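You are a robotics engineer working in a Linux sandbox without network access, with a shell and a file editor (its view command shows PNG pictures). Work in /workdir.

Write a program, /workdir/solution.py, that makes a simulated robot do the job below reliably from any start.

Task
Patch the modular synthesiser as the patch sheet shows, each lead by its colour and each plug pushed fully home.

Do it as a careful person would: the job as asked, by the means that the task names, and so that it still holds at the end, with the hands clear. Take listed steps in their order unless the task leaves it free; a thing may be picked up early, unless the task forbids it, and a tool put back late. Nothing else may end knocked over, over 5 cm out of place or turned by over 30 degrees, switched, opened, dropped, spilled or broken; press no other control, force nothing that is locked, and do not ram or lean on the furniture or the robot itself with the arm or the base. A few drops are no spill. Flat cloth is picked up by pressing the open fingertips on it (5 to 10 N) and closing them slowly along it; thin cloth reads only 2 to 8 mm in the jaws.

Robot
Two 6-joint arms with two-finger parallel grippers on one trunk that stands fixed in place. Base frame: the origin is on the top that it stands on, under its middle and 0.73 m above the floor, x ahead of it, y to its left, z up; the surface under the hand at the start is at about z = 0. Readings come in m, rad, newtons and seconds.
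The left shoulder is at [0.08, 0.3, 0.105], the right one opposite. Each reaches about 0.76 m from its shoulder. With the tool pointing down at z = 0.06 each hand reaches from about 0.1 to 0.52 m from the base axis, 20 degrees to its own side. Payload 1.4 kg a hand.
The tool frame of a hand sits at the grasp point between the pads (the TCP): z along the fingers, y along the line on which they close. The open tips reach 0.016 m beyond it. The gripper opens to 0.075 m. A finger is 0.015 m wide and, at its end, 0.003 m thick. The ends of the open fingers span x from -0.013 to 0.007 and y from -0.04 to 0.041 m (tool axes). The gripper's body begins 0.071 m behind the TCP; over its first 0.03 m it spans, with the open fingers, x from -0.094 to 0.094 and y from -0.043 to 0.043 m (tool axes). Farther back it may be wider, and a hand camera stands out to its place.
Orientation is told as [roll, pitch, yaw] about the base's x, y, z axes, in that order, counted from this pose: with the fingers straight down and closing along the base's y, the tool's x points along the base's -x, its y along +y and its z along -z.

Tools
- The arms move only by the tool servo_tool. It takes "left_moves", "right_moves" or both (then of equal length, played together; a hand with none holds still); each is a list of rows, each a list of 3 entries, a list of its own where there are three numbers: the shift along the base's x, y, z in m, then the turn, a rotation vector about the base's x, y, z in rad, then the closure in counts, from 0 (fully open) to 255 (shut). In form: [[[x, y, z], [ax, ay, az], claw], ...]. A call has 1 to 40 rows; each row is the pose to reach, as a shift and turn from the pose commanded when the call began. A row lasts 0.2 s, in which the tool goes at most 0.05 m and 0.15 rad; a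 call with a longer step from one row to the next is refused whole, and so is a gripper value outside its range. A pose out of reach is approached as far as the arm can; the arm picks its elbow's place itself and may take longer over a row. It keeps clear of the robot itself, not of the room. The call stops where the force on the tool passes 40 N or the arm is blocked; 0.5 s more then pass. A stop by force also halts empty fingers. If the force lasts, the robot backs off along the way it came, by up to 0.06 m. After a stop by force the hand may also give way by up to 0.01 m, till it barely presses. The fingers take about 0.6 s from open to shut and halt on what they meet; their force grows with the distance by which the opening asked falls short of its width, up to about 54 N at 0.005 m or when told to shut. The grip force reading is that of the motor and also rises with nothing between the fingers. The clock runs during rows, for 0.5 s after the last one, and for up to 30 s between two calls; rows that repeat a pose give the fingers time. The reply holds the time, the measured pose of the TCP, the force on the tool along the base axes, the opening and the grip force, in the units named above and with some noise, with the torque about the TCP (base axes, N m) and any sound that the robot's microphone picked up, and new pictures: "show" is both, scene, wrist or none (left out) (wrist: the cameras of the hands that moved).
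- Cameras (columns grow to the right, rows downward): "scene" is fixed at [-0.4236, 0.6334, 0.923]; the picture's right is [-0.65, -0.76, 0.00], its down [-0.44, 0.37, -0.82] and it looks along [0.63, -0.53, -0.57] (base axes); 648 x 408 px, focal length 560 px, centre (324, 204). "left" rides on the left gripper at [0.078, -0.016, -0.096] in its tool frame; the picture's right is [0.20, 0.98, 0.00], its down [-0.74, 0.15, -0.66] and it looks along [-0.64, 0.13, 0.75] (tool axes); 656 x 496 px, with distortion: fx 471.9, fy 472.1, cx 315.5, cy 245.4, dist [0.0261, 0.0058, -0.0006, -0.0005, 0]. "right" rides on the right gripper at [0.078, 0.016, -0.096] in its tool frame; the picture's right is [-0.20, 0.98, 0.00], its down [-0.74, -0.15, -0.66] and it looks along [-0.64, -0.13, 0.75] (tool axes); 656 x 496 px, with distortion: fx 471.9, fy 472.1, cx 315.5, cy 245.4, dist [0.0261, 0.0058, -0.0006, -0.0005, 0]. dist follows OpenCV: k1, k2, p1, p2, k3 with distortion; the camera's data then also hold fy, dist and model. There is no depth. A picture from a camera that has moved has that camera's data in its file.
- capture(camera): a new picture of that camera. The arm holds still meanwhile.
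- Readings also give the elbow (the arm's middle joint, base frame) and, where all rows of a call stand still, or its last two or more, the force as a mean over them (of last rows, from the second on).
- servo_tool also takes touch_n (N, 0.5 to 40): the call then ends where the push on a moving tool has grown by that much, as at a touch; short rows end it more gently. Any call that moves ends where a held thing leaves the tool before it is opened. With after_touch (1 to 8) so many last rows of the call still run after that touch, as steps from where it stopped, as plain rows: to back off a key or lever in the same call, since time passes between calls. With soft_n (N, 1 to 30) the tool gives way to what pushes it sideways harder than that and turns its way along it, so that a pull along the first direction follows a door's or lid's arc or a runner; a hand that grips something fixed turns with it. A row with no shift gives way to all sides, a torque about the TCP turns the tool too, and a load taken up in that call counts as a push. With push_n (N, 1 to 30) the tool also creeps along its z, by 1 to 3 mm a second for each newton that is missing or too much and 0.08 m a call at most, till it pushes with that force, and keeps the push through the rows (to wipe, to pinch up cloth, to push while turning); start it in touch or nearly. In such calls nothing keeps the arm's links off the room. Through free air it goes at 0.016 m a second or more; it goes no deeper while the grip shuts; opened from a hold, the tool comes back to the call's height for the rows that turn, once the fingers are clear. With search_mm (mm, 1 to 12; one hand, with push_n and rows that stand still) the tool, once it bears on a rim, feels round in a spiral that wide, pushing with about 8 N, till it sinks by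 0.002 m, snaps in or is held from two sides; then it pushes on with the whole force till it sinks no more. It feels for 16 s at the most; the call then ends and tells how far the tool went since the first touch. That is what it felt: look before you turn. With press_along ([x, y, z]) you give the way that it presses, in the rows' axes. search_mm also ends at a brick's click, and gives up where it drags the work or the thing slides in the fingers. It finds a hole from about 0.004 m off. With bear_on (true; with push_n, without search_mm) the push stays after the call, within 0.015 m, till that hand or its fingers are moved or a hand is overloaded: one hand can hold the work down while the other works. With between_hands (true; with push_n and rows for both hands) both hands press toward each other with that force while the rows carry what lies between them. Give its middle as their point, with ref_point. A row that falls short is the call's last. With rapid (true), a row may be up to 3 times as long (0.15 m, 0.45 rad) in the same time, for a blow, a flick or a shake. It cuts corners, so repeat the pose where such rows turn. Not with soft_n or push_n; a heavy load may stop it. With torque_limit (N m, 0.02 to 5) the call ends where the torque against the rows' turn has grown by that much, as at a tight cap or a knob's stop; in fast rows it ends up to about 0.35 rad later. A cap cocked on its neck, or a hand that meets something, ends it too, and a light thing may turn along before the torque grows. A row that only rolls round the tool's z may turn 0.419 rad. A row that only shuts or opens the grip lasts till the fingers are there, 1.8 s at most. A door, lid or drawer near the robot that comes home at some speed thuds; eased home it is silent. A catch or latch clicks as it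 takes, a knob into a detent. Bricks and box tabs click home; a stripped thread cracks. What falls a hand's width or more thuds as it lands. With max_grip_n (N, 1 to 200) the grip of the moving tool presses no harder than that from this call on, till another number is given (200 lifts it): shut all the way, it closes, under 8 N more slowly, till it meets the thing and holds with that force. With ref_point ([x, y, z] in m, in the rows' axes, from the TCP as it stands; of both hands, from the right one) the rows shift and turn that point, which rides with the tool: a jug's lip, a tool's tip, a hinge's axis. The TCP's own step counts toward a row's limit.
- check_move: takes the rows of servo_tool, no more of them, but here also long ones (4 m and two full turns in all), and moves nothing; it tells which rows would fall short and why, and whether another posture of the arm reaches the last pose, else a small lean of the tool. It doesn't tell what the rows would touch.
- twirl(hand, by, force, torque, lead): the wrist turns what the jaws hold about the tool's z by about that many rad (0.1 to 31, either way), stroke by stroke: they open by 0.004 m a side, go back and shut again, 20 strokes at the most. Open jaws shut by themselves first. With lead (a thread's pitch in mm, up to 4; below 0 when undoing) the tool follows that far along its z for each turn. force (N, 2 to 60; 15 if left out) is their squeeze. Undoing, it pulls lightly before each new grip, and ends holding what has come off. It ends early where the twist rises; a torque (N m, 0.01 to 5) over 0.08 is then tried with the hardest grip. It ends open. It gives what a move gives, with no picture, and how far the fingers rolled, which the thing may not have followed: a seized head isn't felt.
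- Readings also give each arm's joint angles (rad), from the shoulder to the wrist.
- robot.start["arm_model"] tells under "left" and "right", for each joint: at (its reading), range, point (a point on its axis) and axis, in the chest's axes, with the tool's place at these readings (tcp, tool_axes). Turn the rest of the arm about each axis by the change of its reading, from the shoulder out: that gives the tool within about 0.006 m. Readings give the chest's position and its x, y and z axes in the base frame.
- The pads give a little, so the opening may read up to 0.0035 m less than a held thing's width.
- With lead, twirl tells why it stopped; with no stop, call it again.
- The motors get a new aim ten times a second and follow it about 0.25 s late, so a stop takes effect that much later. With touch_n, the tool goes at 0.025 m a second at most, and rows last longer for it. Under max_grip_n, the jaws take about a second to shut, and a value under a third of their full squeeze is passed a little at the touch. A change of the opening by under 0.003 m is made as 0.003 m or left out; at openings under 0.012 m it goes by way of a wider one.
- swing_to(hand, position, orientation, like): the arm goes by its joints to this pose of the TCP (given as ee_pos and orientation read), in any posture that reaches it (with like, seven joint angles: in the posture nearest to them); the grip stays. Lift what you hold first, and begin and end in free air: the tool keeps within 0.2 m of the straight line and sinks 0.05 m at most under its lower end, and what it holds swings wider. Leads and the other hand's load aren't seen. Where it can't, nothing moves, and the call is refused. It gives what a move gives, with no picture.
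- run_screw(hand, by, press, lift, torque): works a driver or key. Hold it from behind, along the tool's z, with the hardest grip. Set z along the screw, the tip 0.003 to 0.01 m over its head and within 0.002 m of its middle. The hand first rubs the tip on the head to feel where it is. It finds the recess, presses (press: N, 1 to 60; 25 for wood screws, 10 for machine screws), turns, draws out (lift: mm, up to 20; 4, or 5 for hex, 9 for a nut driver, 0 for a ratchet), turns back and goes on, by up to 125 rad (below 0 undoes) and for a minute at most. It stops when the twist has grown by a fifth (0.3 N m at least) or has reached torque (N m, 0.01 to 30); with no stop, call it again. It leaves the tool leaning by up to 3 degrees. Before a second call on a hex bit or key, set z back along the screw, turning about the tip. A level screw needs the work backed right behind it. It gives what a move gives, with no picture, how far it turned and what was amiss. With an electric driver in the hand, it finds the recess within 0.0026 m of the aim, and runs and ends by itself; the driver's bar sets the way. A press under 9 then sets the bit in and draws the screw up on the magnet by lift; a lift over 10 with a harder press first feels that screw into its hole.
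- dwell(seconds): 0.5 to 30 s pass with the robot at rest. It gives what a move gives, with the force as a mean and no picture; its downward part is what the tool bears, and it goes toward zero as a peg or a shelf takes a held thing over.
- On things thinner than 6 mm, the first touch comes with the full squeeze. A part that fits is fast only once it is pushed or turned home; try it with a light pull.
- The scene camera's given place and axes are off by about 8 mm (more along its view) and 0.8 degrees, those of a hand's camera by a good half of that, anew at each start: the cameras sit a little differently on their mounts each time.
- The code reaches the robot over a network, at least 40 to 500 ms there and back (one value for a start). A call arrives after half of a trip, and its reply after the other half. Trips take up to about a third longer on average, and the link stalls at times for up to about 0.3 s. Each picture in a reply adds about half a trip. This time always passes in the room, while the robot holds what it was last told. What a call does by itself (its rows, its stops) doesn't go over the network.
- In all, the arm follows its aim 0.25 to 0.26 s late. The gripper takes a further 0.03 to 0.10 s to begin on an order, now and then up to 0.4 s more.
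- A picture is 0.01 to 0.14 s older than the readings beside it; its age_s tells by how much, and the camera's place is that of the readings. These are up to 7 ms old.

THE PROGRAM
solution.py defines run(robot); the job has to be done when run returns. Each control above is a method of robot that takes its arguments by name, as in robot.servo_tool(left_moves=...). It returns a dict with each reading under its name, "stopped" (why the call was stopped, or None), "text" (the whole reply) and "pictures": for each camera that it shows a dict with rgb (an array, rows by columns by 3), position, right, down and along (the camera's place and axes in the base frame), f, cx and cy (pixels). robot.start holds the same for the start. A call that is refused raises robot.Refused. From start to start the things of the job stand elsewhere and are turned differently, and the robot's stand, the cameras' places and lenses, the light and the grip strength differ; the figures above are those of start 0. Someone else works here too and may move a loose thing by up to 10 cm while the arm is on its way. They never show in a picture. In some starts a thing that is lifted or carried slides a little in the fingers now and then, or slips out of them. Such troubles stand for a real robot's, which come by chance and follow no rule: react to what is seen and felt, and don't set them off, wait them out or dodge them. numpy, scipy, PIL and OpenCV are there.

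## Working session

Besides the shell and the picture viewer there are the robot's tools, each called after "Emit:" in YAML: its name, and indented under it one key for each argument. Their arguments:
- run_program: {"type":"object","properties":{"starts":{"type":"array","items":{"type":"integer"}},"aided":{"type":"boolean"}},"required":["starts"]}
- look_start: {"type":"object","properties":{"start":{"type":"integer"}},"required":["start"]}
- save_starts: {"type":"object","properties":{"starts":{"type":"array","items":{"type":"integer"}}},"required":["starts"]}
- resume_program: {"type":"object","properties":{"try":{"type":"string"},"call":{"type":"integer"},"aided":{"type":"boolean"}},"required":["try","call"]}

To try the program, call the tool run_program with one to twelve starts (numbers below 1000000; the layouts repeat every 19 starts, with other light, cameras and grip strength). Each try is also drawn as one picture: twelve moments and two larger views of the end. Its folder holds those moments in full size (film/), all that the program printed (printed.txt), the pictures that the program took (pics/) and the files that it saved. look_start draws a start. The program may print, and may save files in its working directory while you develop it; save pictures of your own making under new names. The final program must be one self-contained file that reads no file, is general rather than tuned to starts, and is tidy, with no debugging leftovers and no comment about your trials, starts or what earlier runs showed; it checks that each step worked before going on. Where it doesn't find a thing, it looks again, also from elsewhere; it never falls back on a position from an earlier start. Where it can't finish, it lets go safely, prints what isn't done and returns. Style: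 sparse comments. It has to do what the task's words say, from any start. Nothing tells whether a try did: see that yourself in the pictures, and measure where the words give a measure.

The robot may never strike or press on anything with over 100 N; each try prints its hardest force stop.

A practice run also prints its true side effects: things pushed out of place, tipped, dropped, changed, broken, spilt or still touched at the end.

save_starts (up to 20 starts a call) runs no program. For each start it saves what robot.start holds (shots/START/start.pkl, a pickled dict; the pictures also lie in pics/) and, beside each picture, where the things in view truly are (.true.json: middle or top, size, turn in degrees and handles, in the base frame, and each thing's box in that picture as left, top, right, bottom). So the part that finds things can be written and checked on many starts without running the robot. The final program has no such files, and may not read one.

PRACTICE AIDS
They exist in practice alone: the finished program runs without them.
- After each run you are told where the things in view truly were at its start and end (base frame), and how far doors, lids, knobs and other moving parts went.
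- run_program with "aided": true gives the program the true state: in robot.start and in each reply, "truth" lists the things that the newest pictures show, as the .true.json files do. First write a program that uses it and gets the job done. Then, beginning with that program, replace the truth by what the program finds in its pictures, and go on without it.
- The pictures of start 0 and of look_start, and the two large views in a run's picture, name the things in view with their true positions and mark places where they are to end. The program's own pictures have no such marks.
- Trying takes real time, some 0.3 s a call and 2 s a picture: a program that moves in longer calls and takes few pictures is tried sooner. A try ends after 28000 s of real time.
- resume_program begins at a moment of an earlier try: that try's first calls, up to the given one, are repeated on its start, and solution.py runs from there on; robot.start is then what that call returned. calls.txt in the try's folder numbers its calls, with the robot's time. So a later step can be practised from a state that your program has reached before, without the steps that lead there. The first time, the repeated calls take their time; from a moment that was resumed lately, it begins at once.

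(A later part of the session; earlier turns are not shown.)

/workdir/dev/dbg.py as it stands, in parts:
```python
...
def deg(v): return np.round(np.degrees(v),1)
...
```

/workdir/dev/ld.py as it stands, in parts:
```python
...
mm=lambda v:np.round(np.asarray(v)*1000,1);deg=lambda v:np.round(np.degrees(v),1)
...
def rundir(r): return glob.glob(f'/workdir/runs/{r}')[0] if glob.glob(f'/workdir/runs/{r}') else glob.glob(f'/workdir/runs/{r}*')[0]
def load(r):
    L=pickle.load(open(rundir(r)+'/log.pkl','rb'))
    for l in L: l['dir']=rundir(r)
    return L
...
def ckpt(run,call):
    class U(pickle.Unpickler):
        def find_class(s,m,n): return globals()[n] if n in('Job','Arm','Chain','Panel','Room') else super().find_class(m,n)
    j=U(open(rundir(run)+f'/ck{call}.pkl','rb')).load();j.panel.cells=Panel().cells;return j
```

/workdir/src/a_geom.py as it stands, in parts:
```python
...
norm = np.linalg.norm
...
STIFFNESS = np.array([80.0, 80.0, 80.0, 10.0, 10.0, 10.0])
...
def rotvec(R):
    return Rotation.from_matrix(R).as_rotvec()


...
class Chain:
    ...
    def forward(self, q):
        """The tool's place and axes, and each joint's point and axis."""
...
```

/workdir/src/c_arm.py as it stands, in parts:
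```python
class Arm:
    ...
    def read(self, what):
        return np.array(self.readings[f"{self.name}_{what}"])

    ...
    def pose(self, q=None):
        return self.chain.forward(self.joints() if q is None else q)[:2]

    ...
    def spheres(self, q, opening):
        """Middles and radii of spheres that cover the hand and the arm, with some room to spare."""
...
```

```bash
cd /workdir; cat src/b_vision.py; cat dev/ed.py dev/s.py dev/r.sh dev/lm.py; nproc; ls runs | tail -20
```

```text
def disc(size):
    return cv2.getStructuringElement(cv2.MORPH_ELLIPSE, (size, size))


class View:
    """A picture, with the camera's place p and axes R in the base frame."""

    def __init__(self, picture, p, R, gains, fingers=()):
        self.p, self.R = p, R
        self.rgb = picture["rgb"].astype(np.float32) * np.float32(gains)
        self.f = picture["f"]
        self.K = np.array([[self.f, 0, picture["cx"]], [0, picture.get("fy", self.f), picture["cy"]], [0, 0, 1.0]])
        self.dist = np.array(picture.get("dist", np.zeros(5)), float)
        self.smooth = cv2.GaussianBlur(self.rgb, (0, 0), 0.7)
        self.grey = self.smooth.mean(2)
        self.hsv = cv2.cvtColor(self.smooth / 255, cv2.COLOR_RGB2HSV)
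        self.hand = cv2.dilate(self.silhouettes(fingers), disc(5))

    def silhouettes(self, solids):
        mask = np.zeros(self.grey.shape, np.uint8)
        for points in solids:
            uv = self.pixels(points[self.depth(points) > 0.015])
            if len(uv) > 2:
                cv2.fillConvexPoly(mask, cv2.convexHull(uv.round().astype(np.int32)), 1)
        return mask

    def rays(self, uv):
        flat = cv2.undistortPoints(np.asarray(uv, float).reshape(-1, 1, 2), self.K, self.dist).reshape(-1, 2)
        return np.c_[flat, np.ones(len(flat))] @ self.R.T

    def on_plane(self, uv, point, normal=UP):
        rays = self.rays(uv)
        return self.p + rays * ((point - self.p) @ normal / np.minimum(rays @ normal, -1e-3))[:, None]

    def depth(self, points):
        return (points - self.p) @ self.R[:, 2]

    def lens(self, local):
        z = np.maximum(local[..., 2], 1e-3)
        x, y = local[..., 0] / z, local[..., 1] / z
        k1, k2, p1, p2, k3 = self.dist
        r = np.minimum(x * x + y * y, 4)
        gain = 1 + r * (k1 + r * (k2 + r * k3))
        u = x * gain + 2 * p1 * x * y + p2 * (r + 2 * x * x)
        v = y * gain + p1 * (r + 2 * y * y) + 2 * p2 * x * y
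        return np.stack([u * self.K[0, 0] + self.K[0, 2], v * self.K[1, 1] + self.K[1, 2]], -1)

    def pixels(self, points):
        return self.lens((points - self.p) @ self.R)

    def inside(self, uv, border=0):
        rows, columns = self.grey.shape
        return ((uv >= border) & (uv <= np.array([columns, rows]) - 1 - border)).all(-1)

    def sees(self, points, border=5):
        uv = self.pixels(points)
        return (self.depth(points) > 0.03) & self.inside(uv, border) & (sample(self.hand, uv) < 0.5)

    def mask(self, colour, dimmest=0.1):
        low, high, saturation = COLOURS[colour]
        hue = (self.hsv[..., 0] - low) % 360
        return ((hue < high - low) & (self.hsv[..., 1] > saturation) & (self.hsv[..., 2] > dimmest)).astype(np.uint8)

    def dark(self):
        return ((self.grey < 85) & (self.smooth.max(2) - self.smooth.min(2) < 22)).astype(np.uint8)


def sample(image, uv):
    flat = np.clip(uv, -9, 9999).astype(np.float32).reshape(-1, *np.atleast_2d(uv).shape[-2:])
    values = cv2.remap(image.astype(np.float32, copy=False), flat[..., 0], flat[..., 1], cv2.INTER_LINEAR)
    return values.reshape(np.shape(uv)[:-1] + image.shape[2:])


def find_fingertip(dark, near):
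    """The end of the dark finger that comes into the picture from below."""
    u, v = np.round(near).astype(int)
    window = cv2.morphologyEx(dark[v - 50:v + 70, u - 70:u + 70], cv2.MORPH_OPEN, np.ones((3, 3), np.uint8))
    labels = cv2.connectedComponents(window)[1]
    bottom = labels[-1][labels[-1] > 0]
    if not len(bottom):
        return None
    finger = labels == np.bincount(bottom).argmax()
    widths = finger.sum(1)
    top = np.argmax(widths > 0)
    if not 0 < top < 100 or not 7 < widths[top + 4] < 20 or not 15 < widths[top + 15] < 36:
        return None
    columns = np.nonzero(finger[top + 1:top + 5])[1]
    return np.array([u - 70 + columns.mean(), v - 50 + top + 0.5 - min(widths[top] / 7, 1)])


def find_rings(view):
    """Grey rings round a dark hole on a light ground: column, row and width in pixels."""
    ground = cv2.morphologyEx(cv2.GaussianBlur(view.grey, (0, 0), 1.2), cv2.MORPH_CLOSE, np.ones((71, 71), np.uint8))
    shade = view.grey / np.maximum(ground, 1)
    turns = np.linspace(0, 2 * np.pi, 32, endpoint=False)
    radii = np.linspace(0, 1.4, 29)
    rings = []
    for threshold in (0.8, 0.72, 0.62):
        for outline in cv2.findContours((shade < threshold).astype(np.uint8), cv2.RETR_LIST, cv2.CHAIN_APPROX_NONE)[0]:
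            if not 16 < len(outline) < 260:
                continue
            centre, (a, b), slant = cv2.fitEllipse(outline)
            if min(a, b) < max(3.5, 0.18 * max(a, b)) or abs(cv2.contourArea(outline) / (np.pi * a * b / 4) - 1) > 0.12:
                continue
            if any(norm(np.subtract(centre, ring[:2])) < ring[2] / 2 for ring in rings):
                continue
            spokes = np.c_[(a / 2 + 0.4) * np.cos(turns), (b / 2 + 0.4) * np.sin(turns)] @ yawed(rad(slant))[:2, :2].T
            profile = sample(shade, centre + spokes[:, None] * radii[:, None])
            core, band, outer = profile[:, :4].mean(), np.median(profile[:, 14:17]), np.median(profile[:, 25:])
            if core > band - 0.08 or band > outer - 0.15 or profile[:, 15].std() > 0.08 or profile[:, 25].std() > 0.09:
                continue
            edge = radii[16] + 0.05 * (np.clip((outer - profile[:, 16:26]) / (outer - band), 0, 1).sum(1) - 0.5)
            centre, size, _ = cv2.fitEllipse((centre + spokes * edge[:, None]).astype(np.float32))
            rings.append((*centre, max(size)))
    return np.array(rings).reshape(-1, 3)


def refine_pose(view, points, uv, R, t):
    turn, shift = cv2.solvePnPRefineLM(np.ascontiguousarray(points), np.ascontiguousarray(uv), view.K, view.dist,
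                                       rotvec(R).reshape(3, 1), t.reshape(3, 1).copy())
    return rot(turn.ravel()), shift.ravel()


def grid_matches(view, uv, origin, axes, scale=1.0, slack=1.2):
    """Ways to lay the jacks' pattern over marks that lie near a plane, fullest first: (jacks, marks, place, axes)."""
    if len(uv) < 4:
        return []
    spots = (view.on_plane(uv, origin, axes[:, 2]) - origin) @ axes @ [1, 1j, 0]
    pattern = JACKS * scale
    grid = pattern @ [1, 1j, 0]
    guesses = {}
    for a in spots:
        for turn in np.r_[(spots - a) / (1j * COLUMN), (spots - a) / ROW] / scale:
            if 0.7 < abs(turn) < 1.4 and abs(np.angle(turn)) < 0.75:
                for node in grid:
                    gaps = abs((a + (grid - node) * turn)[:, None] - spots)
                    hit = np.nonzero(gaps.min(1) < 0.011)[0]
                    if len(hit) >= 4:
                        guesses[tuple(hit), tuple(gaps.argmin(1)[hit])] = a - node * turn, np.angle(turn)
    found = {}
    for (hit, seen), (centre, yaw) in sorted(guesses.items(), key=lambda guess: -len(guess[0][0]))[:60]:
        R, t = view.R.T @ axes @ yawed(yaw), view.R.T @ (origin + axes @ [centre.real, centre.imag, 0] - view.p)
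        for tolerance in (6, 2 * slack, slack):
            R, t = refine_pose(view, pattern[list(hit)], uv[list(seen)], R, t)
            gaps = norm(view.lens(pattern @ R.T + t)[:, None] - uv, axis=2)
            hit = np.nonzero(gaps.min(1) < tolerance)[0]
            seen = gaps.argmin(1)[hit]
            if len(hit) < 4:
                break
        if len(hit) >= 4 and (view.R @ R)[:, 2] @ axes[:, 2] > 0.97:
            found[tuple(hit), tuple(seen)] = hit, seen, view.p + view.R @ t, view.R @ R
    return sorted(found.values(), key=lambda match: -len(match[0]))


def panel_rings(view):
    rings = find_rings(view)
    if not len(rings):
        return rings[:, :2]
    depths = view.depth(view.on_plane(rings[:, :2], PANEL_Z * UP))
    return rings[abs(rings[:, 2] * depths / view.f / 0.012 - 1) < 0.35, :2]


def read_sheet(view, origin, axes):
    """The drawing's place and axes and, if all of it is in view, the jacks of each colour."""
    size = 0.017 * view.f / view.depth(origin)
    marks, colours = list(find_rings(view)[:, :2]), {}
    for colour in COLOURS:
        dots = cv2.morphologyEx(view.mask(colour), cv2.MORPH_OPEN, disc(int(0.4 * size) | 1))
        for middle in cv2.connectedComponentsWithStats(dots)[3][1:]:
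            colours[len(marks)] = colour
            marks.append(middle)
    matches = grid_matches(view, np.array(marks), origin, axes, SHEET_SCALE, slack=2.5)
    if not matches or (len(matches) > 1 and len(matches[1][0]) == len(matches[0][0])):
        return None
    jacks, seen, p, R = matches[0]
    patch = {}
    for jack, mark in zip(jacks, seen):
        if mark in colours:
            patch.setdefault(colours[mark], []).append(int(jack))
    nodes = SHEET_SCALE * JACKS @ R.T + p
    dotted = sum(sample(view.mask(colour), view.pixels(nodes)) > 0.5 for colour in COLOURS).sum()
    whole = view.sees(nodes).all() and dotted == 2 * len(patch) and all(len(pair) == 2 for pair in patch.values())
    return p, R, patch if whole else {}


def local_mean(image, where, sigma):
    weight = where.astype(np.float32)
    total = cv2.GaussianBlur(image * weight[..., None], (0, 0), sigma)
    return total / (cv2.GaussianBlur(weight, (0, 0), sigma)[..., None] + 1e-6)


class Outline:
    """How far each pixel is covered by one colour, to fit plugs to."""

    def __init__(self, view, colour, dimmest=0.1):
        self.view, self.saturation = view, COLOURS[colour][2]
        self.mask = cv2.morphologyEx(view.mask(colour, dimmest), cv2.MORPH_OPEN, np.ones((2, 2), np.uint8), anchor=(0, 0))
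        self.mask = cv2.morphologyEx(view.mask(colour, dimmest) & cv2.dilate(self.mask, disc(5)), cv2.MORPH_CLOSE, disc(5))
        core, outside = cv2.erode(self.mask, disc(3)), cv2.dilate(self.mask, disc(7)) == 0
        behind = local_mean(view.rgb, outside, 2.0)
        span = local_mean(view.rgb, core, 2.0) - behind
        self.cover = np.clip(((view.smooth - behind) * span).sum(2) / ((span * span).sum(2) + 1), 0, 1)
        self.cover[outside] = 0
        self.cover[cv2.erode(core, disc(3)) > 0] = 1
        self.known = cv2.dilate(view.hand & (self.mask == 0), disc(5)) == 0

    def distance(self, uv, centre, axis):
        """How far outside a plug's silhouette these pixels lie."""
        across = unit(np.cross(axis, self.view.p - centre))
        turns = np.linspace(0, 2 * np.pi, 24, endpoint=False)
        circle = np.outer(np.cos(turns), across) + np.outer(np.sin(turns), np.cross(axis, across))
        nearest = np.inf
        for part in PLUG:
            rim = self.view.pixels(centre + part[:, :1, None] * axis + part[:, 1:, None] * circle).reshape(-1, 2)
            hull = rim[cv2.convexHull(rim.astype(np.float32), returnPoints=False).ravel()]
            normals = (np.roll(hull, -1, axis=0) - hull)[:, ::-1] * [1, -1]
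            normals /= norm(normals, axis=1, keepdims=True) + 1e-12
            nearest = np.minimum(nearest, (uv @ normals.T - (hull * normals).sum(1)).max(1))
        return nearest

    def band(self, centre, axis, reach, step):
        """The pixels near a plug's outline, their distance from it, and which of them can be seen."""
        ends = self.view.pixels(np.array([centre + 0.013 * axis, centre - 0.026 * axis]))
        extra = 1.3 * BODY_R * self.view.f / self.view.depth(centre) + reach
        low, high = np.clip([ends.min(0) - extra, ends.max(0) + extra], -100, 800).astype(int)
        uv = np.mgrid[low[0]:high[0] + 1:step, low[1]:high[1] + 1:step].reshape(2, -1).T
        uv = uv[((uv - ends[1]) @ (ends[0] - ends[1]) > 0) | (norm(uv - ends.mean(0), axis=1) < extra)]
        distance = self.distance(uv, centre, axis)
        uv, distance = uv[abs(distance) < reach], distance[abs(distance) < reach]
        seen = self.view.inside(uv)
        seen[seen] = self.known[uv[seen, 1], uv[seen, 0]]
        return uv, distance, seen

    def fit(self, pose_of, x, prior, blurs=(0.2, 0.12, 0.06, 0.03, 0.0)):
        """The parameters x whose plug, as pose_of gives it, fits the colour's edges best."""
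        x = np.array(x, float)
        for blur in blurs:
            centre, axis = pose_of(x)
            if not 0.06 < self.view.depth(centre) < 0.8:
                break
            soft = max(blur * 2 * BODY_R * self.view.f / self.view.depth(centre), 0.7)
            step = max(1, int(soft))
            uv, _, seen = self.band(centre, axis, 3 * soft + 1, step)
            uv = uv[seen]
            if len(uv) < 20:
                break
            cover = self.cover[uv[:, 1], uv[:, 0]]

            def residuals(y):
                model = 0.5 - 0.5 * np.tanh(self.distance(uv, *pose_of(y)) / (2 * soft))
                return np.r_[(model - cover) * step * 1.2 / np.sqrt(soft), prior(y)]

            for _ in range(3):
                r = residuals(x)
                J = np.array([(residuals(x + 1e-6 * e) - r) / 1e-6 for e in np.eye(len(x))]).T
                change = np.linalg.lstsq(J, -r, rcond=None)[0]
                x = next((x + k * change for k in (0.8, 0.3) if norm(residuals(x + k * change)) < norm(r)), x)
        return x

    def judge(self, centre, axis):
        """The share of a plug's outline that is in view, and the share of that which doesn't fit."""
        if not 0.06 < self.view.depth(centre) < 0.8:
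            return 0.0, 1.0
        slack = max(0.0004 * self.view.f / self.view.depth(centre), 0.8)
        uv, distance, seen = self.band(centre, axis, 3.5 * slack, 1)
        clear = seen & (abs(distance) > slack)
        if clear.sum() < 20:
            return 0.0, 1.0
        return seen.mean(), np.mean((self.cover[uv[clear, 1], uv[clear, 0]] > 0.5) != (distance[clear] < 0))

    def plugs(self, ignored):
        """The plugs in view, as (centre, axis toward the pin), and the places of what may be more of them."""
        view = self.view
        rows, columns = np.nonzero(self.mask)
        if not len(rows):
            return [], []
        uv = np.c_[columns, rows]
        thickness = cv2.distanceTransform(self.mask, cv2.DIST_L2, 5)[rows, columns]
        depths = np.minimum(view.depth(view.on_plane(uv, BODY_R * UP)), 0.5)
        core = np.zeros_like(self.mask)
        core[rows, columns] = thickness * depths / view.f > 0.0043
        count, labels = cv2.connectedComponents(core & (ignored == 0))
        plugs, hints = [], []
        for label in range(1, count):
            part = labels[rows, columns] == label
            widest = thickness[part].max()
            part &= thickness > 0.75 * widest
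            if part.sum() < 10 or view.hsv[rows[part], columns[part], 1].mean() < self.saturation + 0.04:
                continue
            ray = view.rays(uv[part].mean(0))[0]
            middle = view.p + ray * min(BODY_R * view.f / widest, depths[part].mean())
            if middle[2] > 0.12 or view.depth(middle) > 0.48:
                continue
            spread = np.cov(view.on_plane(uv[part], middle)[:, :2].T)
            plug = self.best_plug(middle, heading(np.linalg.eigh(spread)[1][:, 1]))
            if plug is None:
                hints.append(middle)
            elif all(norm(plug[0] - other[0]) > 0.008 for other in plugs):
                plugs.append(plug)
        return plugs, hints

    def misfit(self, uv, centre, axis):
        model = 0.5 - 0.5 * np.tanh(self.distance(uv, centre, axis) / 1.4)
        return ((model - self.cover[uv[:, 1], uv[:, 0]]) ** 2).sum()

    def best_plug(self, middle, azimuth):
        def pose_of(x):
            return x[:3], direction(x[3], x[4])

        sight = unit(middle - self.view.p)
        across = unit(direction(azimuth) - sight * (direction(azimuth) @ sight))
        fits = []
        for turn in rad([25, -25, 155, -155]):
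            axis = across * np.cos(turn) + sight * np.sin(turn)
            guess = np.r_[middle, heading(axis), np.arcsin(axis[2])]
            plug = pose_of(self.fit(pose_of, guess, lambda x: (x - guess) / [0.02, 0.02, 0.01, 1, 0.4]))
            seen, wrong = self.judge(*plug)
            if seen > 0.75 and wrong < 0.07 and -0.02 < plug[0][2] < 0.12:
                fits.append(plug)
        if not fits:
            return None
        uv, _, seen = self.band(*fits[0], 6, 1)
        self.dbg=[(round(self.misfit(uv[seen], *plug)),round(np.degrees(np.arcsin(plug[1][2])))) for plug in fits] #DBG
        return min(fits, key=lambda plug: self.misfit(uv[seen], *plug))


def in_hand(x):
    """A held plug's centre and axis in the tool's frame, from its place, its slant and its skew."""
    slant, skew = x[..., 3], x[..., 4]
    return x[..., :3], np.stack([np.sin(slant) * np.cos(skew), np.sin(skew), np.cos(slant) * np.cos(skew)], -1)


def plug_edges():
    """Points on a plug's edges: along, across and toward the camera, the normal along and across, and a weight."""
    half = [(s, 1.75, 0, 0, 1, 1.0) for s in np.linspace(18, 24, 5)] + [(s, 1.75, 0, 0, 1, -0.7) for s in (27.5, 29, 30.5)]
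    half += [(26.7, 0.3, 0, 1, 0, 2.5), (25.9, 1.15, 0, 0.5, 0.87, 1.5)]
    half += [(s, 5.8, 0, 0, 1, 0.6) for s in np.linspace(-13, 12, 12)] + [(s, 6.35 + 0.155 * s, 0, 0, 1, 0.5) for s in (-17.5, -19.5, -21.5)]
    half += [(s, r, np.sqrt(5.8 ** 2 - r ** 2), np.sign(s), 0, weight) for s, weight in ((-14.6, 0.8), (12.8, 1.0)) for r in np.linspace(2.4, 5.2, 5)]
    return np.vstack([np.array(half) * [0.001, 0.001 * side, 0.001, 1, side, 1] for side in (1, -1)])


EDGES = plug_edges()


def edge_strengths(view, image, centre, axis):
    """For many poses of a plug, how much the image's channels step across each point of its edges."""
    along, aside, toward, forward, sideways, _ = EDGES.T[..., None]
    centre, axis = centre[:, None], axis[:, None]
    across = np.cross(axis, view.p - centre)
    across /= norm(across, axis=2, keepdims=True)
    face_seen = ((view.p - centre) * axis).sum(2, keepdims=True) > along
    points = centre + along * axis + aside * across + toward * np.where(face_seen & (along > 0), -1, 1) * np.cross(across, axis)
    step = 0.0004 * (forward * axis + sideways * across)
    return sample(image, view.pixels(points - step)) - sample(image, view.pixels(points + step))
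def sub(f,a,b):
    f='/workdir/src/'+{'a':'a_geom','b':'b_vision','c':'c_arm','d':'d_scene','e':'e_job'}[f]+'.py' if len(f)==1 else f
    s=open(f).read(); assert s.count(a)==1,(f,a,s.count(a)); open(f,'w').write(s.replace(a,b))
def swap(f,start,end,b):
    f='/workdir/src/'+{'a':'a_geom','b':'b_vision','c':'c_arm','d':'d_scene','e':'e_job'}[f]+'.py' if len(f)==1 else f
    s=open(f).read(); assert s.count(start)==1,(f,start,s.count(start)); i=s.index(start); j=s.index(end,i+1) if end else len(s); open(f,'w').write(s[:i]+b+s[j:])
import sys,glob,re
# one line for each attempt
for pat in sys.argv[1:]:
  for d in sorted(glob.glob(f'/workdir/runs/{pat}*')):
    txt=open(d+'/notes.txt').read();print('==',d.split('/')[-1],open(d+'/printed.txt').read().strip()[-200:])
    for part in txt.split('CHECKPOINT')[1:]:
        ls=part.split('\n');o=ls[0].split()[:2];o.append('p'+re.findall(r'\[(\d+) c',part)[0] if re.findall(r'\[(\d+) c',part) else '')
        for l in ls[1:]:
            if '] ' not in l: continue
            b=l.split('] ',1)[1].strip();w=b.split()
            if not w: continue
            n=lambda:[float(x) for x in re.findall(r'-?\d+\.?\d*(?:e-?\d+)?',b.replace('float64',''))]
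            if w[0]=='find': o.append('f')
            elif w[0]=='hover': o.append(f'H{n()[1]:.0f}'+('-none' if b.endswith('None') else f'/{n()[0]:.0f}'))
            elif w[0]=='gripped': o.append('g%.1f'%(1000*n()[-2]))
            elif w[0]=='hold': v=n();o.append(f'({v[0]:.0f},{v[2]:.0f},{v[3]:.0f}°'+(f' t{v[-1]:.0f}' if 'true' in b else '')+(f' s{v[5]:.0f}' if v[5]<29 else '')+')')
            elif w[0]=='wipe': o.append('W' if 'None' not in b and 'False' not in b else 'W-nofind')
            elif w[0]=='insert': o.append(f'I{w[2]}az{n()[1]:.0f}')
            elif w[0]=='off': o.append(f'v{n()[2]:.0f}' if 'DOWN' in b else '.')
            elif w[0]=='press': o=[x for x in o if not (x[0]=='P' and x is o[-1])]+(['P'+w[1]] if o[-1]!='snap' else [])
            elif w[0]=='low': o.append('l' if 'None' not in b else 'l?')
            elif w[0]=='landed': o.append('@%.1f'%(n()[0]**2+n()[1]**2)**.5)
            elif w[0]=='refind': o.append('R?' if 'None' in b else 'R%.0f'%(n()[0]**2+n()[1]**2)**.5)
            elif w[0]=='said': o.append('snap' if 'snap' in b else '<'+b[5:60]+'>')
            elif w[0] in('true','pinch-plug','wiped','tip'): pass
            else: o.append(w[0]+(w[1] if w[0]=='lost' else ''))
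        s=' '.join(o).replace(' .','.')
        import os
        if not os.environ.get('F') or not s.endswith('OK') or '<' in s or s.count('az')>1: print(s)
sh /workdir/dev/n.sh $1 | awk -F'[][ ]' -v a=$2 -v b=$3 '$2>=a && $2<=b' | sed 's/ t[0-9]*\]/]/' | cut -c1-${C:-125}
exec(open('/workdir/dev/ld.py').read())
A=sys.argv[1:];cols=int(A.pop()) if len(A)%2 else 4;ims=[];tags=[]
for r,sel in zip(A[::2],A[1::2]):
    L=load(r)
    idx=[i for i,l in enumerate(L) if l['tag'].split(' ')[0] in sel.split(',')] if sel[0].isalpha() else [i for i in eval('np.r_['+sel+']') if i<len(L)]
    ims+=[bgr(L[i]) if L[i]['cam']=='scene' else flip(bgr(L[i])) for i in idx];tags+=[f"{i} {L[i]['cam']} {L[i]['tag']}" for i in idx]
mont(ims,'/workdir/pics/z.png',cols,min(656,1600//cols),tags)
2
016_start9
017_start9
018_start9
019_start1
019_start9
020_start14
020_start3
020_start9
021_start9
022_start9
023_start14
023_start2
023_start3
023_start9
024_start11
024_start17
024_start2
024_start3
024_start6
024_start9
```

```bash
cd /workdir; python3 dev/s.py 024 | cut -c1-170 | head -120
```

```text
== 024_start11 gave up {13: 'orange', 6: 'green'}
45 orange p21 f H60/0 l g10.6 (-3,14,63° t60) W (-5,15,47° t45) W (-6,16,41° t38) I13az-30... @1.3 v-4 P15 snap OK
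86 orange p34 f f H76/6 l g10.8 (-4,18,61° t68 s28) W (-6,18,43° t40) I12az-20.... @0.9 v-3 v-8 < ["right hand out of reach, approached as far as the ar> P15 < ["right ha
195 orange p78 < ['right hand out of reach, approached as far as the ar> f < ['right hand out of reach, approached as far as the ar> H60/0 < ['right hand out of reach, ap
216 orange p85 < ['right hand out of reach, approached as far as the ar> f f < ['right hand out of reach, approached as far as the ar> f < ['right hand out of reach, appr
228 orange p91 < ['right hand out of reach, approached as far as the ar> f < ['right hand out of reach, approached as far as the ar> H46/0 < ['right hand out of reach, ap
243 orange p95 < ['right hand out of reach, approached as far as the ar> f < ['right hand out of reach, approached as far as the ar> H46/0 < ['right hand out of reach, ap
258 green p100 f H60/0 l g10.6 (-3,14,59° t60) < ['heard: thud']> W (-6,16,37° t34) I6az20... @0.3 v-4 P15 snap OK
292 green p111 f H92/5 l l g0.0 R1 FAIL
308 green p116 f H84/2 l l l g0.0 R0 FAIL
== 024_start17 gave up {13: 'orange', 12: 'orange', 10: 'blue', 8: 'blue', 7: 'yellow', 6: 'green', 14: 'green'}
45 orange p21 f H60/0 l g10.6 (-1,14,58° t60) W (-4,16,33° t32) I13az-30..... @1.1 v-2 v-7 P22 snap OK
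86 orange p35 f f f H32/0 l l g10.8 (1,16,59° t68) W (-4,20,32° t30) I12az-30... @1.3 v-3 v-8 P15 snap OK
129 blue p50 f H60/0 H60/0 l g10.6 (-0,14,60° t60) W (-5,18,34° t32) I10az-30.... @0.1 v-4 P15 snap OK
167 blue p63 f H60/0 l g10.5 (-2,13,58° t57) W (-6,17,38° t36) I8az-30... @0.2 v-4 P15 snap OK
201 yellow p74 f H68/2 l g9.9 (-3,20,60° t67) W (-6,23,38° t36) I7az0.... @3.8 v0.. @3.3 v0. @4.3 v0.. @4.3 v0 lostFalse laid R2 FAIL
259 yellow p95 f H60/0 l g10.6 (-5,12,58° t60) W (-6,13,58° t58) W (-6,13,58° t58) W (-6,12,54° t54) laid R1 FAIL
298 yellow p106 f H60/1 l g10.6 (-7,14,58° t59) W (-9,14,44° t42) I7az-0....................... @3.2 v0 (-8,14,43° t41) I7az40.... @0.3 v-3 v-9 P15 snap OK
389 yellow p144 f f H76/4 H92/14 H32/3 l? g0.0 R3 FAIL
408 yellow p151 f R1 FAIL
412 yellow p153 f H120/21 l l l g0.0 R1 FAIL
433 green p159 f H60/0 l g10.6 (-2,14,62° t60) W (-5,16,32° t30) I6az30.... @1.2 v-3 v-9 P15 snap OK
471 green p172 f H76/2 l g10.6 (-5,13,67° t50 s27) W (-5,13,41° t39) I14az10... @0.3 v-4 P15 snap OK
505 red p183 f f f H60-none R2 FAIL
515 red p188 f f f f f f f f f f f f f R0 FAIL
== 024_start2 gave up {13: 'orange', 10: 'blue'}
47 orange p22 f H60/0 l g10.7 (-2,13,64° t60) W (-6,16,35° t32) I13az-30.... @1.1 v-3 v-8 P22 snap OK
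86 orange p35 f f H46/5 H92/9 l g10.9 (-10,13,85° t88 s25) W (-12,16,39° t82 s23) (-12,16,43° t82 s23) (-12,16,41° t82 s24) (-12,16,39° t83 s24) laid R2 FAIL
120 orange p47 f H60/1 l g10.7 (-5,12,74° t74) W (-6,14,53° t64) W (-7,15,52° t62 s28) W (-7,14,53° t60) laid R1 FAIL
158 orange p58 f H68/1 l g10.7 (-7,15,75° t74) W (-8,15,54° t66) W (-9,16,55° t62 s28) W (-9,16,53° t58) laid R1 FAIL
196 orange p69 f H68/1 l g10.5 (-8,14,77° t75) W (-8,15,53° t71) W (-9,16,54° t63) W (-10,16,53° t62) laid R0 FAIL
234 orange p80 f H60/1 l g10.5 (-7,16,67° t70 s29) W (-9,18,54° t60 s26) W (-8,17,55° t52 s28) W (-8,17,55° t54 s29) laid R1 FAIL
273 blue p91 f H68/1 l g10.7 (-4,14,59° t69 s28) W (-8,17,42° t38) I10az-30... @0.4 v-4 P34 (-8,16,43° t37 s28) I10az-10... @0.4 v-5 P34 (-8,16,42° t38 s28) I10az10.... @
346 blue p115 f H76/2 l l l g0.0 R1 FAIL
366 blue p121 f H76/2 l l l g0.0 R2 FAIL
== 024_start3 gave up {13: 'orange', 6: 'green'}
45 orange p21 f H68/1 l g10.6 (-2,14,61° t68) W (-4,16,58° t63) W (-4,15,59° t63) W (-4,16,57° t62) laid R1 FAIL
84 orange p32 f H60/0 l g10.6 (-3,14,56° t58) W (-4,15,50° t58) W (-4,15,56° t57) W (-4,15,56° t57) laid R0 FAIL
123 orange p43 f H60/0 l g10.7 (-1,14,54° t52) W (-2,15,48° t47) W (-3,13,39° t38) I13az-30.... @0.5 v-4 P15 snap OK
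166 orange p57 f H60/0 l l l g10.7 (-7,11,56° t56) W (-8,12,56° t58) W (-9,13,49° t58) W (-9,13,50° t58) I12az-20... @0.9 v-0 v-0... @2.0 v0 v0.. @1.4 v0 v0.... @1.2 v-0 
259 orange p92 f H76/1 l l l g10.7 (-4,10,66° t62) W (-4,11,57° t58) W (-4,12,57° t58) W (-4,11,55° t56) laid R0 FAIL
303 orange p105 f H84/2 l g10.7 (-8,14,83° t80) W (-9,16,49° t81) W (-9,16,50° t80) W (-9,16,50° t80) I12az-23... @1.2 v-4 P34 (-17,8,52° t111 s23) (-10,11,67° t110 s24) 
364 green p124 f H68/1 l g10.6 (-3,14,70° t68 s29) W (-6,16,43° t40) I6az30...... @1.0 v-3 v-9 P15 snap OK
406 green p139 f H32/0 l l l g0.0 R1 FAIL
426 green p145 f H32/0 H68/1 H32/0 l g10.4 (-4,15,57° t60 s29) W (-6,18,46° t44) W (-9,21,40° t36) I14az10... @0.4 v-4 P34 (-9,20,41° t35) I14az-11..... @0.9 v-4 P28 < ["
== 024_start6 gave up {13: 'orange', 12: 'orange', 6: 'green', 14: 'green', 0: 'red', 5: 'red', 10: 'blue'}
61 orange p28 f H60/0 l g10.6 (-2,14,57° t60) W (-5,16,33° t30) I13az-30...... @0.5 v-4 P15 snap OK
101 orange p42 f f H68/1 l l l g10.7 (3,14,62° t62) W (-2,17,30° t28) I12az-30... @0.8 v-2....... @0.4 v3 v3... @0.7 v-2 v-7 P28 snap OK
176 green p70 f H68/1 l g10.7 (-5,15,58° t68) W (-8,17,42° t38) I6az30..... @1.1 v-4 P15 snap OK
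214 green p83 f H32/0 l l l g0.0 R1 FAIL
234 green p89 f H68/1 H60/1 l g10.6 (-8,15,64° t72 s28) W (-10,16,52° t61) W (-9,15,56° t54) W (-8,14,50° t49) I14az9.... @2.1 v-4 P15 snap OK
286 red p106 f H60/0 l g10.7 (-4,15,58° t62) W (-8,17,39° t36) I0az30.... @0.9 v-5 P22 snap OK
323 red p118 f H68/1 H84/3 l l l g10.7 (-4,18,76° t76) W (-8,20,41° t36) I5az-70.... @0.9 v-4 P22 <stopped in row 5 (left hand): the arm was blocked; the > P28 snap OK
369 blue p133 f H68/1 l g10.4 (-4,17,61° t67) W (-7,21,39° t38) I10az-30.... @0.9 v-4 P15 snap OK
405 blue p145 f H76/1 l g10.6 (-9,12,58° t58) W (-11,16,54° t58) W (-11,16,53° t56) W (-11,16,52° t56) laid R1 FAIL
443 blue p156 f H68/1 l g10.7 (-5,14,60° t68) W (-7,15,46° t64) W (-7,16,53° t56) W (-7,15,56° t54) laid R0 FAIL
481 blue p167 f H60-none R0 FAIL
487 blue p170 f H68/1 l g10.7 (-7,14,63° t68) W (-10,17,58° t68) W (-10,17,55° t66) W (-9,16,59° t64) laid R1 FAIL
525 blue p181 f H68/1 l g10.7 (-6,15,59° t68) W (-8,16,57° t64) W (-8,16,50° t58) W (-6,13,55° t54) laid R0 FAIL
564 yellow p192 f H84/3 l g10.6 (-8,18,87° t86) W (-11,21,44° t86) I7az-13... @0.8 v-7 P34 (-15,18,36° t110 s24) (-18,18,50° t109 s24) (-16,15,51° t110 s23) laid R0 FAIL
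== 024_start9 gave up {13: 'orange', 12: 'orange', 10: 'blue', 8: 'blue'}
45 orange p21 f H60/0 l g10.6 (-2,12,58° t60) W (-3,13,56° t57) W (-6,16,38° t35) I13az-30... @0.6 v-4 P15 snap OK
86 orange p34 f f H68/1 < ['the right forearm leant on something, up to 6 N']> < ['the right forearm leant on something, up to 5 N']> l l l g10.6 (10,13,74° t73) W (4,16,
140 blue p53 f H76/1 l g10.6 (-5,14,78° t76) W-nofind R48 W (-7,15,56° t62) W (-8,16,50° t48) I10az11.... @2.0 v-4 P15 <stopped in row 7 (right hand): the arm was blocked
188 blue p69 f f H84/5 H120/10 l? g10.6 laid R1 FAIL
208 blue p75 f H84/3 l g10.6 (-7,16,80° t76) W (-10,18,52° t50) W (-10,18,50° t46) W (-10,18,50° t46) I8az-19.... @0.9 v-4 P15 snap OK
258 yellow p91 f H60/0 l g10.6 (-2,14,58° t60) W (-5,16,34° t32) I7az-30........ @1.2 v-2 v-7 P34 (-5,16,35° t33) I7az20.... @1.1 v0 v-7 P28 <stopped in row 4 (right hand
379 yellow p136 f < ['right hand out of reach, approached as far as the ar> f < ['right hand out of reach, approached as far as the ar> f f f f f f f < ['right hand out o
399 yellow p146 f < ['right hand out of reach, approached as far as the ar> f < ['right hand out of reach, approached as far as the ar> f f f f f < ["right hand out of re
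419 yellow p156 f < ['right hand out of reach, approached as far as the ar> f < ['right hand out of reach, approached as far as the ar> f f f f f < ["right hand out of re
439 yellow p166 f < ['right hand out of reach, approached as far as the ar> f < ['right hand out of reach, approached as far as the ar> f f f f < ["right hand out of reac
459 yellow p176 f < ['right hand out of reach, approached as far as the ar> f < ['right hand out of reach, approached as far as the ar> f f f f f < ['right hand out of re
```

```bash
cd /workdir; cat dev/ld.py dev/mv.py; grep -h -m2 "out of reach" runs/024_start11/notes.txt runs/024_start9/notes.txt runs/024_start3/notes.txt runs/024_start2/notes.txt | cut -c1-260; python3 dev/mv.py 024_start11 116:126
```

```text
def D(*a): print(*a)
mm=lambda v:np.round(np.asarray(v)*1000,1);deg=lambda v:np.round(np.degrees(v),1)
import glob as _g
for _f in sorted(_g.glob('/workdir/src/*.py')): exec(compile(open(_f).read(),_f,'exec'))
import pickle,sys,time,glob,re;sys.path.insert(0,'/workdir/dev');from mont import mont
np.set_printoptions(precision=4,suppress=True,linewidth=200)
def rundir(r): return glob.glob(f'/workdir/runs/{r}')[0] if glob.glob(f'/workdir/runs/{r}') else glob.glob(f'/workdir/runs/{r}*')[0]
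def load(r):
    L=pickle.load(open(rundir(r)+'/log.pkl','rb'))
    for l in L: l['dir']=rundir(r)
    return L
ST=pickle.load(open('/workdir/shots/9/start.pkl','rb'))
def pic(l):
    p=l['pictures'][l['cam']]
    if 'rgb' not in p: p=dict(p,rgb=cv2.imread(sorted(glob.glob(l['dir']+'/pics/*.png'),key=lambda f:int(re.findall(r'(\d+)_\w+.png',f)[0]))[l['k']-l['total']])[...,::-1].copy())
    return p
def armof(l):
    rd=dict(ST);rd['arm_model']=l.get('arm_model',rd['arm_model']);a=Arm(None,l['cam'],rd);rd.update(l);p,R=l['pose']
    q=a.read_joints();a.offsets=a.chain.inverse(p,R,q,0,-1)[0]-q;a.eye=R.T@(l['vp']-p);a.eye_axes=R.T@l['vR'];a.gains=l['gains'];return a
def vw(l): return armof(l).view(pic(l))
def bgr(l): return np.ascontiguousarray(pic(l)['rgb'][...,::-1])
def flip(im): return np.ascontiguousarray(im[::-1,::-1])
def draw_plug(im,o,ce,ax,col=(255,255,0)):
    uv,d,seen=o.band(ce,ax,0.5,1);ok=o.view.inside(uv)
    im[uv[ok,1],uv[ok,0]]=(0,0,255);im[uv[seen,1],uv[seen,0]]=col
    cv2.circle(im,tuple(o.view.pixels(ce+PIN_END*ax).round().astype(int)),1,col,-1)
def ckpt(run,call):
    class U(pickle.Unpickler):
        def find_class(s,m,n): return globals()[n] if n in('Job','Arm','Chain','Panel','Room') else super().find_class(m,n)
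    j=U(open(rundir(run)+f'/ck{call}.pkl','rb')).load();j.panel.cells=Panel().cells;return j
exec(open('/workdir/dev/ld.py').read())
M=pickle.load(open(rundir(sys.argv[1])+'/mov.pkl','rb'));L=load(sys.argv[1]);am=[l for l in L if 'arm_model' in l][0]
C={n:Chain(am['arm_model'][n],np.array(am['chest position'])) for n in('left','right')}
for m in M:
    if m['call'] in eval('np.r_['+sys.argv[2]+']'):
        c=C[m['arm']];p=c.forward(m['q'])[0];print(m['call'],m['by'],m['by2'],m['rows'],'at',mm(p),'aim-at',mm(c.forward(m['a'])[0]-p),deg(m['a']-m['q']),m['F'])
[46 c120 t178] said  ["right hand out of reach, approached as far as the arm can: row 1 (row 1: the arm would meet the robot's body; short by 0.004 m and 0.017 rad)"]
[46 c121 t179] said  ["right hand out of reach, approached as far as the arm can: row 1 (row 1: the arm would meet the robot's body; short by 0.006 m and 0.017 rad)"]
[130 c364 t621] said  ["right hand out of reach, approached as far as the arm can: row 13 (row 13: the arm can't take that pose from this posture; short by 0.01 m and 0.122 r"]
[131 c366 t622] said  ["right hand out of reach, approached as far as the arm can: row 1 (row 1: the arm can't take that pose from this posture; short by 0.02 m and 0.017 rad"]
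[166 c490 t737] said  ["left hand out of reach, approached as far as the arm can: row 4 (row 4: the arm would meet the robot's body; short by 0.006 m and 0.017 rad)"]
116 insert plug_in 3 at [178.2 -39.1  84. ] aim-at [ -7.9   1.2 -10. ] [-0.   0.6  0.8 -1.2 -2.9 -0.1] [0.4 0.5 3.8]
118 insert plug_in 5 at [176.3 -38.6  79. ] aim-at [-20.1  -0.1 -24.3] [-0.1  1.6  2.1 -2.7 -7.2 -0.5] [ 0.5 -1.4 10.1]
120 press insert 1 at [175.9 -38.2  78.6] aim-at [-23.1   0.8 -30.7] [ 0.   2.7  2.2 -3.1 -8.3  0.1] [ 0.3  0.2 11.6]
121 press insert 3 at [175.9 -38.2  78.6] aim-at [-34.9   1.  -44.4] [  0.1   4.    3.3  -4.7 -12.1   0.2] [ 1.2 -0.2 11.5]
122 press insert 2 at [175.9 -38.3  78.5] aim-at [-44.9   0.8 -55.1] [  0.2   5.1   4.1  -6.  -15.4   0.2] [ 1.3  0.7 12.7]
123 press insert 2 at [175.9 -38.3  78.5] aim-at [-55.    0.2 -65.3] [  0.2   6.1   5.1  -7.3 -18.7   0.3] [ 1.1  1.5 13.3]
124 press insert 7 at [206.2 -38.  117.6] aim-at [-30.2  -0.3 -35.1] [  0.8   2.5   2.   -1.  -10.3   2.9] [-1.   3.2 -0.9]
```

```bash
cd /workdir; cat > dev/t40.py <<'E'
exec(open('/workdir/dev/ld.py').read())
for r in sorted(glob.glob('/workdir/runs/024*')):
    r=r.split('/')[-1];M=pickle.load(open(rundir(r)+'/mov.pkl','rb'));j=ckpt(r,min(int(re.findall(r'ck(\d+)',f)[0]) for f in glob.glob(rundir(r)+'/ck*')))
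    bad={int(re.findall(r' c(\d+) ',l)[0]):l.split('(row')[1][:50] for l in open(rundir(r)+'/notes.txt') if 'out of reach' in l}
    first=min(bad,default=9999);dis=[]
    for m in M:
        a=j.arms[m['arm']=='right']
        if m['call']>first+1: break
        if m['by']=='travel': p,R=a.pose(m['q']);p1,R1=a.pose(m['a']);dis.append((norm(p-p1)*1e3,np.degrees(norm(rotvec(R@R1.T)))))
        if m['by'] in('press',) or m['call'] in bad:
            mi,ra=a.spheres(m['a'],0.012);d=(np.hypot(np.maximum(mi[:,0]+0.15*mi[:,2],0),mi[:,1])-0.05-ra)[:-2];q=m['a']-a.offsets;lim=np.minimum(q-a.chain.low,a.chain.high-q)
            if d.min()<0.03 or lim.min()<0.06 or m['call'] in bad: print(r,m['call'],m['by'],mm(d.min()),len(d)-d.argmin(),mm(mi[d.argmin()]),deg(lim),bad.get(m['call'],''))
    print(r,np.percentile(dis,[50,90,100],axis=0).T.round(1).tolist())
E
python3 dev/t40.py; cat dev/x*.py | grep -n "check_move" | head -5
```

```text
024_start11 120 press -7.6 13 [44.3 28.5 89.4] [90.6 99.5 64.8 11.9 55.  10.3]  1: the arm would meet the robot's body; short by 
024_start11 121 press -14.5 13 [36.5 30.3 82.6] [ 90.5 100.8  63.7  13.5  58.8  10.2]  1: the arm would meet the robot's body; short by 
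024_start11 [[3.4, 5.3, 6.2], [0.8, 1.1, 1.2]]
024_start17 [[3.0, 5.8, 12.7], [0.7, 1.4, 2.6]]
024_start2 304 press 25.8 13 [86.9  0.5 72.7] [104.   96.   55.   15.2  64.9  12.2] 
024_start2 305 press 20.3 13 [82.4  5.5 65.5] [103.9  97.7  54.2  17.1  68.1  11.7] 
024_start2 322 press 28.5 13 [ 48.  -81.1  75.5] [103.5  83.5  41.8  23.3  64.   38. ] 
024_start2 323 press 26.1 13 [ 40.1 -83.9  71.8] [103.4  84.9  40.6  23.3  67.3  37.5] 
024_start2 [[3.1, 4.7, 8.2], [0.6, 0.9, 1.7]]
024_start3 346 press 26.0 13 [68.1 62.8 47. ] [89.7 94.7 73.3 16.4 52.8  9.8] 
024_start3 347 press 19.8 13 [59.2 64.7 39. ] [89.7 93.2 72.7 17.7 56.8  9.8] 
024_start3 348 press 15.5 13 [52.7 66.2 29.8] [89.9 91.6 71.7 19.6 60.8 10.1] 
024_start3 487 press 23.6 13 [ 80.2 -26.5  77.9] [99.7 97.7 73.1 30.  59.5 58.8] 
024_start3 488 press 7.5 13 [ 68.6 -12.6  65.5] [99.7 95.3 71.4 28.  63.1 58.6] 
024_start3 489 press -4.5 13 [58.8 -1.7 57.6] [99.6 93.3 70.  26.3 66.1 58.3] 
024_start3 490 press -13.7 13 [50.1  8.7 49.9] [99.6 91.4 68.4 25.3 69.2 58.1]  4: the arm would meet the robot's body; short by 
024_start3 [[2.8, 5.6, 7.8], [0.6, 1.0, 1.4]]
024_start6 [[2.7, 5.4, 12.7], [0.6, 1.0, 2.7]]
024_start9 364 travel 224.6 1 [ 114.8 -290.   176.4] [157.7  98.6  84.4  13.8  86.2  55.5]  13: the arm can't take that pose from this postur
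024_start9 [[4.0, 13.5, 252.9], [0.8, 2.9, 75.4]]
```

```bash
cd /workdir; grep -n "said" runs/024_start9/notes.txt | grep -v snap | head -8 | cut -c1-250; python3 dev/mv.py 024_start9 325:367 | cut -c1-150
```

```text
55:[36 c93 t160] said  ['the right forearm leant on something, up to 6 N']
56:[36 c95 t164] said  ['the right forearm leant on something, up to 5 N']
117:[67 c183 t313] said stopped in row 7 (right hand): the arm was blocked; the commanded pose is now the measured one []
211:[114 c324 t561] said stopped in row 4 (right hand): the arm was blocked; the commanded pose is now the measured one []
235:[130 c364 t621] said  ["right hand out of reach, approached as far as the arm can: row 13 (row 13: the arm can't take that pose from this posture; short by 0.01 m and 0.122 r"]
237:[131 c366 t622] said  ["right hand out of reach, approached as far as the arm can: row 1 (row 1: the arm can't take that pose from this posture; short by 0.02 m and 0.017 rad"]
239:[131 c368 t626] said  ['heard: thud']
240:[131 c369 t627] said  ["right hand out of reach, approached as far as the arm can: row 4 (row 4: the arm can't take that pose from this posture; short by 0.013 m and 0.0 rad)"]
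325 press insert 1 at [361.6  -5.1  78.8] aim-at [ 0.4 -0.   3.3] [ 0.  -0.1 -0.6  0.7  0.1 -0.1] [-1.6 -1.7  3.7]
327 insert plug_in 7 at [353.3 -10.3 102.1] aim-at [ 8.3  5.2 21.7] [-0.  -1.3 -2.1 -0.2  0.9  0.1] [-0.7 -1.3 -2.5]
328 travel measure 19 at [ 380.4 -201.5   84.6] aim-at [ 8.8 -0.2 15.4] [ 1.   0.5 -4.8  3.3  2.8  1.9] [4.8 0.5 1.4]
330 travel insert 24 at [363.  -18.   99.3] aim-at [ 7.5  3.8 13.9] [-1.  -0.8 -1.  -0.9 -2.  -0.1] [-0.3 -0.9  0.8]
332 creep adjust 5 at [363.9 -12.   86.9] aim-at [7.4 4.7 3.6] [-0.7  0.8 -1.4 -0.6 -1.3  0.4] [-3.4 -3.9  4.3]
334 bring insert 2 at [369.5  -8.3  88.2] aim-at [7.3 1.6 9.7] [-1.2 -0.6 -0.4 -1.2 -1.7  0.8] [-0.6  0.1  0.9]
336 creep adjust 3 at [369.3  -9.3  87.5] aim-at [ 6.5 -1.5 12.1] [-1.3 -0.7 -1.3  0.5 -1.5  0.1] [-1.5  0.5  0.1]
338 creep adjust 3 at [369.3  -9.7  87.7] aim-at [ 6.  -2.2 13.6] [-1.4 -0.8 -1.5  1.  -1.7 -0.1] [-0.1  0.8 -0.6]
340 creep adjust 3 at [369.   -9.9  87.9] aim-at [ 5.5 -2.2 15.2] [-1.4 -1.  -1.6  1.2 -1.7  0. ] [-0.3  0.7 -1.5]
342 creep adjust 3 at [367.1 -12.2  88. ] aim-at [ 7.2  0.3 17. ] [-1.3 -0.9 -1.8  0.7 -1.9  0. ] [ 0.9  0.6 -0.6]
344 creep adjust 3 at [367.3 -11.6  87.4] aim-at [ 8.5  0.8 12.2] [-1.3 -0.2 -1.8  0.4 -1.7  0.1] [-4.9 -2.7 -1.1]
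346 creep adjust 3 at [368.4 -11.3  88.4] aim-at [ 8.5  2.  12.7] [-1.2  0.  -2.3  0.7 -1.8 -0. ] [-2.7 -1.7 -1.4]
348 creep adjust 3 at [368.8 -10.2  88.5] aim-at [ 9.2  1.6 13.5] [-1.3 -0.2 -2.   0.4 -1.8 -0.1] [-4.2 -2.4 -2.1]
350 bring insert 2 at [371.7 -12.3  90.4] aim-at [ 8.1  0.8 18.2] [-1.4 -1.4 -1.1 -0.5 -2.2  0.2] [3.2 3.5 0.4]
352 creep insert 3 at [370.8 -11.7  86.5] aim-at [5.6 0.4 4.5] [-1.  -0.1 -0.3 -0.8 -1.5  0.2] [1.  1.  4.8]
353 insert plug_in 5 at [368.8 -12.5  82.6] aim-at [ -7.5 -12.2  -9.3] [-1.   0.8  0.   3.3 -0.5  0.4] [ 0.  -0.3  4.9]
355 insert plug_in 10 at [366.4 -12.8  74.6] aim-at [-34.3 -38.  -44.6] [-0.8  3.5  2.9  7.9  1.  -0. ] [ 0.4 -0.3 17.9]
357 press insert 2 at [365.7 -12.3  73.4] aim-at [-41.7 -42.3 -53.1] [-0.3  4.4  3.4  8.7  1.4  0.2] [-0.8 -3.6 19.9]
358 press insert 5 at [362.7 -13.2  66.1] aim-at [-61.9 -62.2 -65.3] [-0.4  5.8  5.1 12.3  1.7 -0. ] [ 0.9 -2.2 25.6]
359 press insert 5 at [361.5 -12.5  63.9] aim-at [-81.  -80.5 -79.6] [-0.1  7.8  7.  14.7  2.7  0.3] [-2.6 -5.4 32. ]
360 press insert 4 at [366.6 -10.7  78.4] aim-at [-104.9  -99.  -104.2] [ 0.5 11.2  9.4 17.3  3.5  0.9] [3.9 1.1 6.3]
361 press insert 14 at [375.   -6.7  81.1] aim-at [-8.4 -4.   1.3] [ 0.7 -1.9  2.   0.2  0.5 -2.5] [-21.1 -21.3  -0.8]
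363 insert plug_in 7 at [384.3   9.   85.1] aim-at [ -9.4 -15.7  41. ] [-0.7 -6.7  0.4  4.1 -0.4 -2.3] [-18.3 -15.7 -18.5]
364 travel measure 25 at [474.  -28.1 263.2] aim-at [ -84.8 -173.6 -163.2] [-27.5 -21.5  67.4  -7.5 -17.8  43. ] [-0.5 -0.2 -1.6]
366 travel lay_down 12 at [472.4 -29.3 261.8] aim-at [ -76.1 -192.3 -176.2] [-31.9 -26.1  77.9 -14.1 -17.9  65.5] [-0.1  0.2  0. ]
```

```bash
cd /workdir; sed -n '359,362p' runs/024_start9/calls.txt | cut -c1-200; cat > dev/t41.py <<'E'
exec(open('/workdir/dev/ld.py').read())
for r in sorted(glob.glob('/workdir/runs/024*')):
    r=r.split('/')[-1];M=pickle.load(open(rundir(r)+'/mov.pkl','rb'));j=ckpt(r,min(int(re.findall(r'ck(\d+)',f)[0]) for f in glob.glob(rundir(r)+'/ck*')));L=load(r)
    first=min([int(re.findall(r' c(\d+) ',l)[0]) for l in open(rundir(r)+'/notes.txt') if 'out of reach' in l or 'blocked' in l],default=9999)
    for a in j.arms:
        X=[];Y=[]
        for l in L:
            m=[m for m in M if m['call']==l['call']-1 and m['arm']==a.name==l['cam']]
            if not m or l['call']>=first: continue
            m=m[0];p,R,pts,ax=a.chain.forward(m['q']-a.offsets)
            X.append(-(np.cross(ax,p-pts)@l[a.name+'_contact_force']+ax@l[a.name+'_wrist_torque']));Y.append(m['a']-m['q'])
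        X=np.array(X);Y=np.array(Y)
        if len(X)<25: continue
        e=Y-X/STIFFNESS
        print(r,a.name,len(X),'K',np.array([1/np.polyfit(X[:,i],Y[:,i],1)[0] for i in range(6)]).round(1),'sdY',deg(Y.std(0)),'err mean',deg(e.mean(0)),'sd',np.degrees(e.std(0)).round(2),'dsd',np.degrees(np.diff(e,axis=0).std(0)).round(2))
E
python3 dev/t41.py
```

```text
359 608.6 s servo_tool
360 610.7 s servo_tool
361 614.3 s servo_tool
362 614.6 s capture
024_start11 right 33 K [-20341.9    196.8    123.4    437.5     13.4     51.2] sdY [0.3 0.6 0.7 0.7 1.5 0.4] err mean [-0.1 -0.1  0.1  0.2 -0.2 -0. ] sd [0.39 0.66 0.52 4.05 1.01 0.68] dsd [0.55 0.98 0.78 6.36 1.69 1.06]
024_start17 right 126 K [164.2 139.7 128.6 145.6  24.8  82.5] sdY [0.3 0.8 0.9 1.4 0.9 0.3] err mean [-0.  -0.1 -0.1  0.4  0.   0.2] sd [0.29 0.76 0.78 4.74 1.07 0.73] dsd [0.39 0.97 0.98 5.79 1.51 1.08]
024_start2 right 111 K [ 88.4 111.1 130.8  98.2  44.8  19. ] sdY [0.5 0.7 0.7 1.  0.8 0.6] err mean [-0.1 -0.   0.   0.2 -0.1 -0.1] sd [0.48 0.5  0.61 3.12 1.29 0.57] dsd [0.69 0.65 0.82 4.33 2.14 0.82]
024_start3 left 54 K [ 202.5  128.4  159.6 -403.4   16.5   56.2] sdY [0.3 0.7 0.7 0.7 1.2 0.4] err mean [ 0.   0.1 -0.   1.   0.  -0.1] sd [0.35 0.57 0.72 4.13 1.01 0.68] dsd [0.56 0.9  0.98 6.23 1.53 1.13]
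024_start3 right 110 K [183.9 103.7 132.9 228.9  14.   75.7] sdY [0.3 0.8 0.7 0.8 1.7 0.4] err mean [-0.1 -0.1  0.2  0.1 -0.1 -0. ] sd [0.35 0.66 0.63 4.01 1.19 0.7 ] dsd [0.51 1.02 0.84 6.4  1.94 1.13]
024_start6 left 75 K [ 481.1  283.3  179.8 -471.3   22.4   51.8] sdY [0.3 0.7 0.8 0.8 0.7 0.4] err mean [ 0.   0.1  0.   0.8  0.1 -0.1] sd [0.42 0.88 0.89 5.81 0.84 0.82] dsd [0.64 1.08 1.11 7.18 1.36 1.29]
024_start6 right 51 K [ 176.1  147.5  126.3 -452.7   15.6   39.8] sdY [0.3 0.9 0.9 0.6 1.  0.3] err mean [-0.  -0.1 -0.   0.5 -0.1  0. ] sd [0.26 0.85 0.71 5.11 0.77 0.58] dsd [0.41 1.05 0.89 6.69 1.02 0.85]
024_start9 right 53 K [214.2 190.1 133.5 900.   20.4 197.9] sdY [0.2 0.8 0.9 1.1 0.8 0.3] err mean [-0.  -0.   0.   0.9 -0.1 -0.1] sd [0.29 0.89 0.74 5.99 0.82 0.85] dsd [0.45 1.28 0.95 8.62 1.17 1.28]
```

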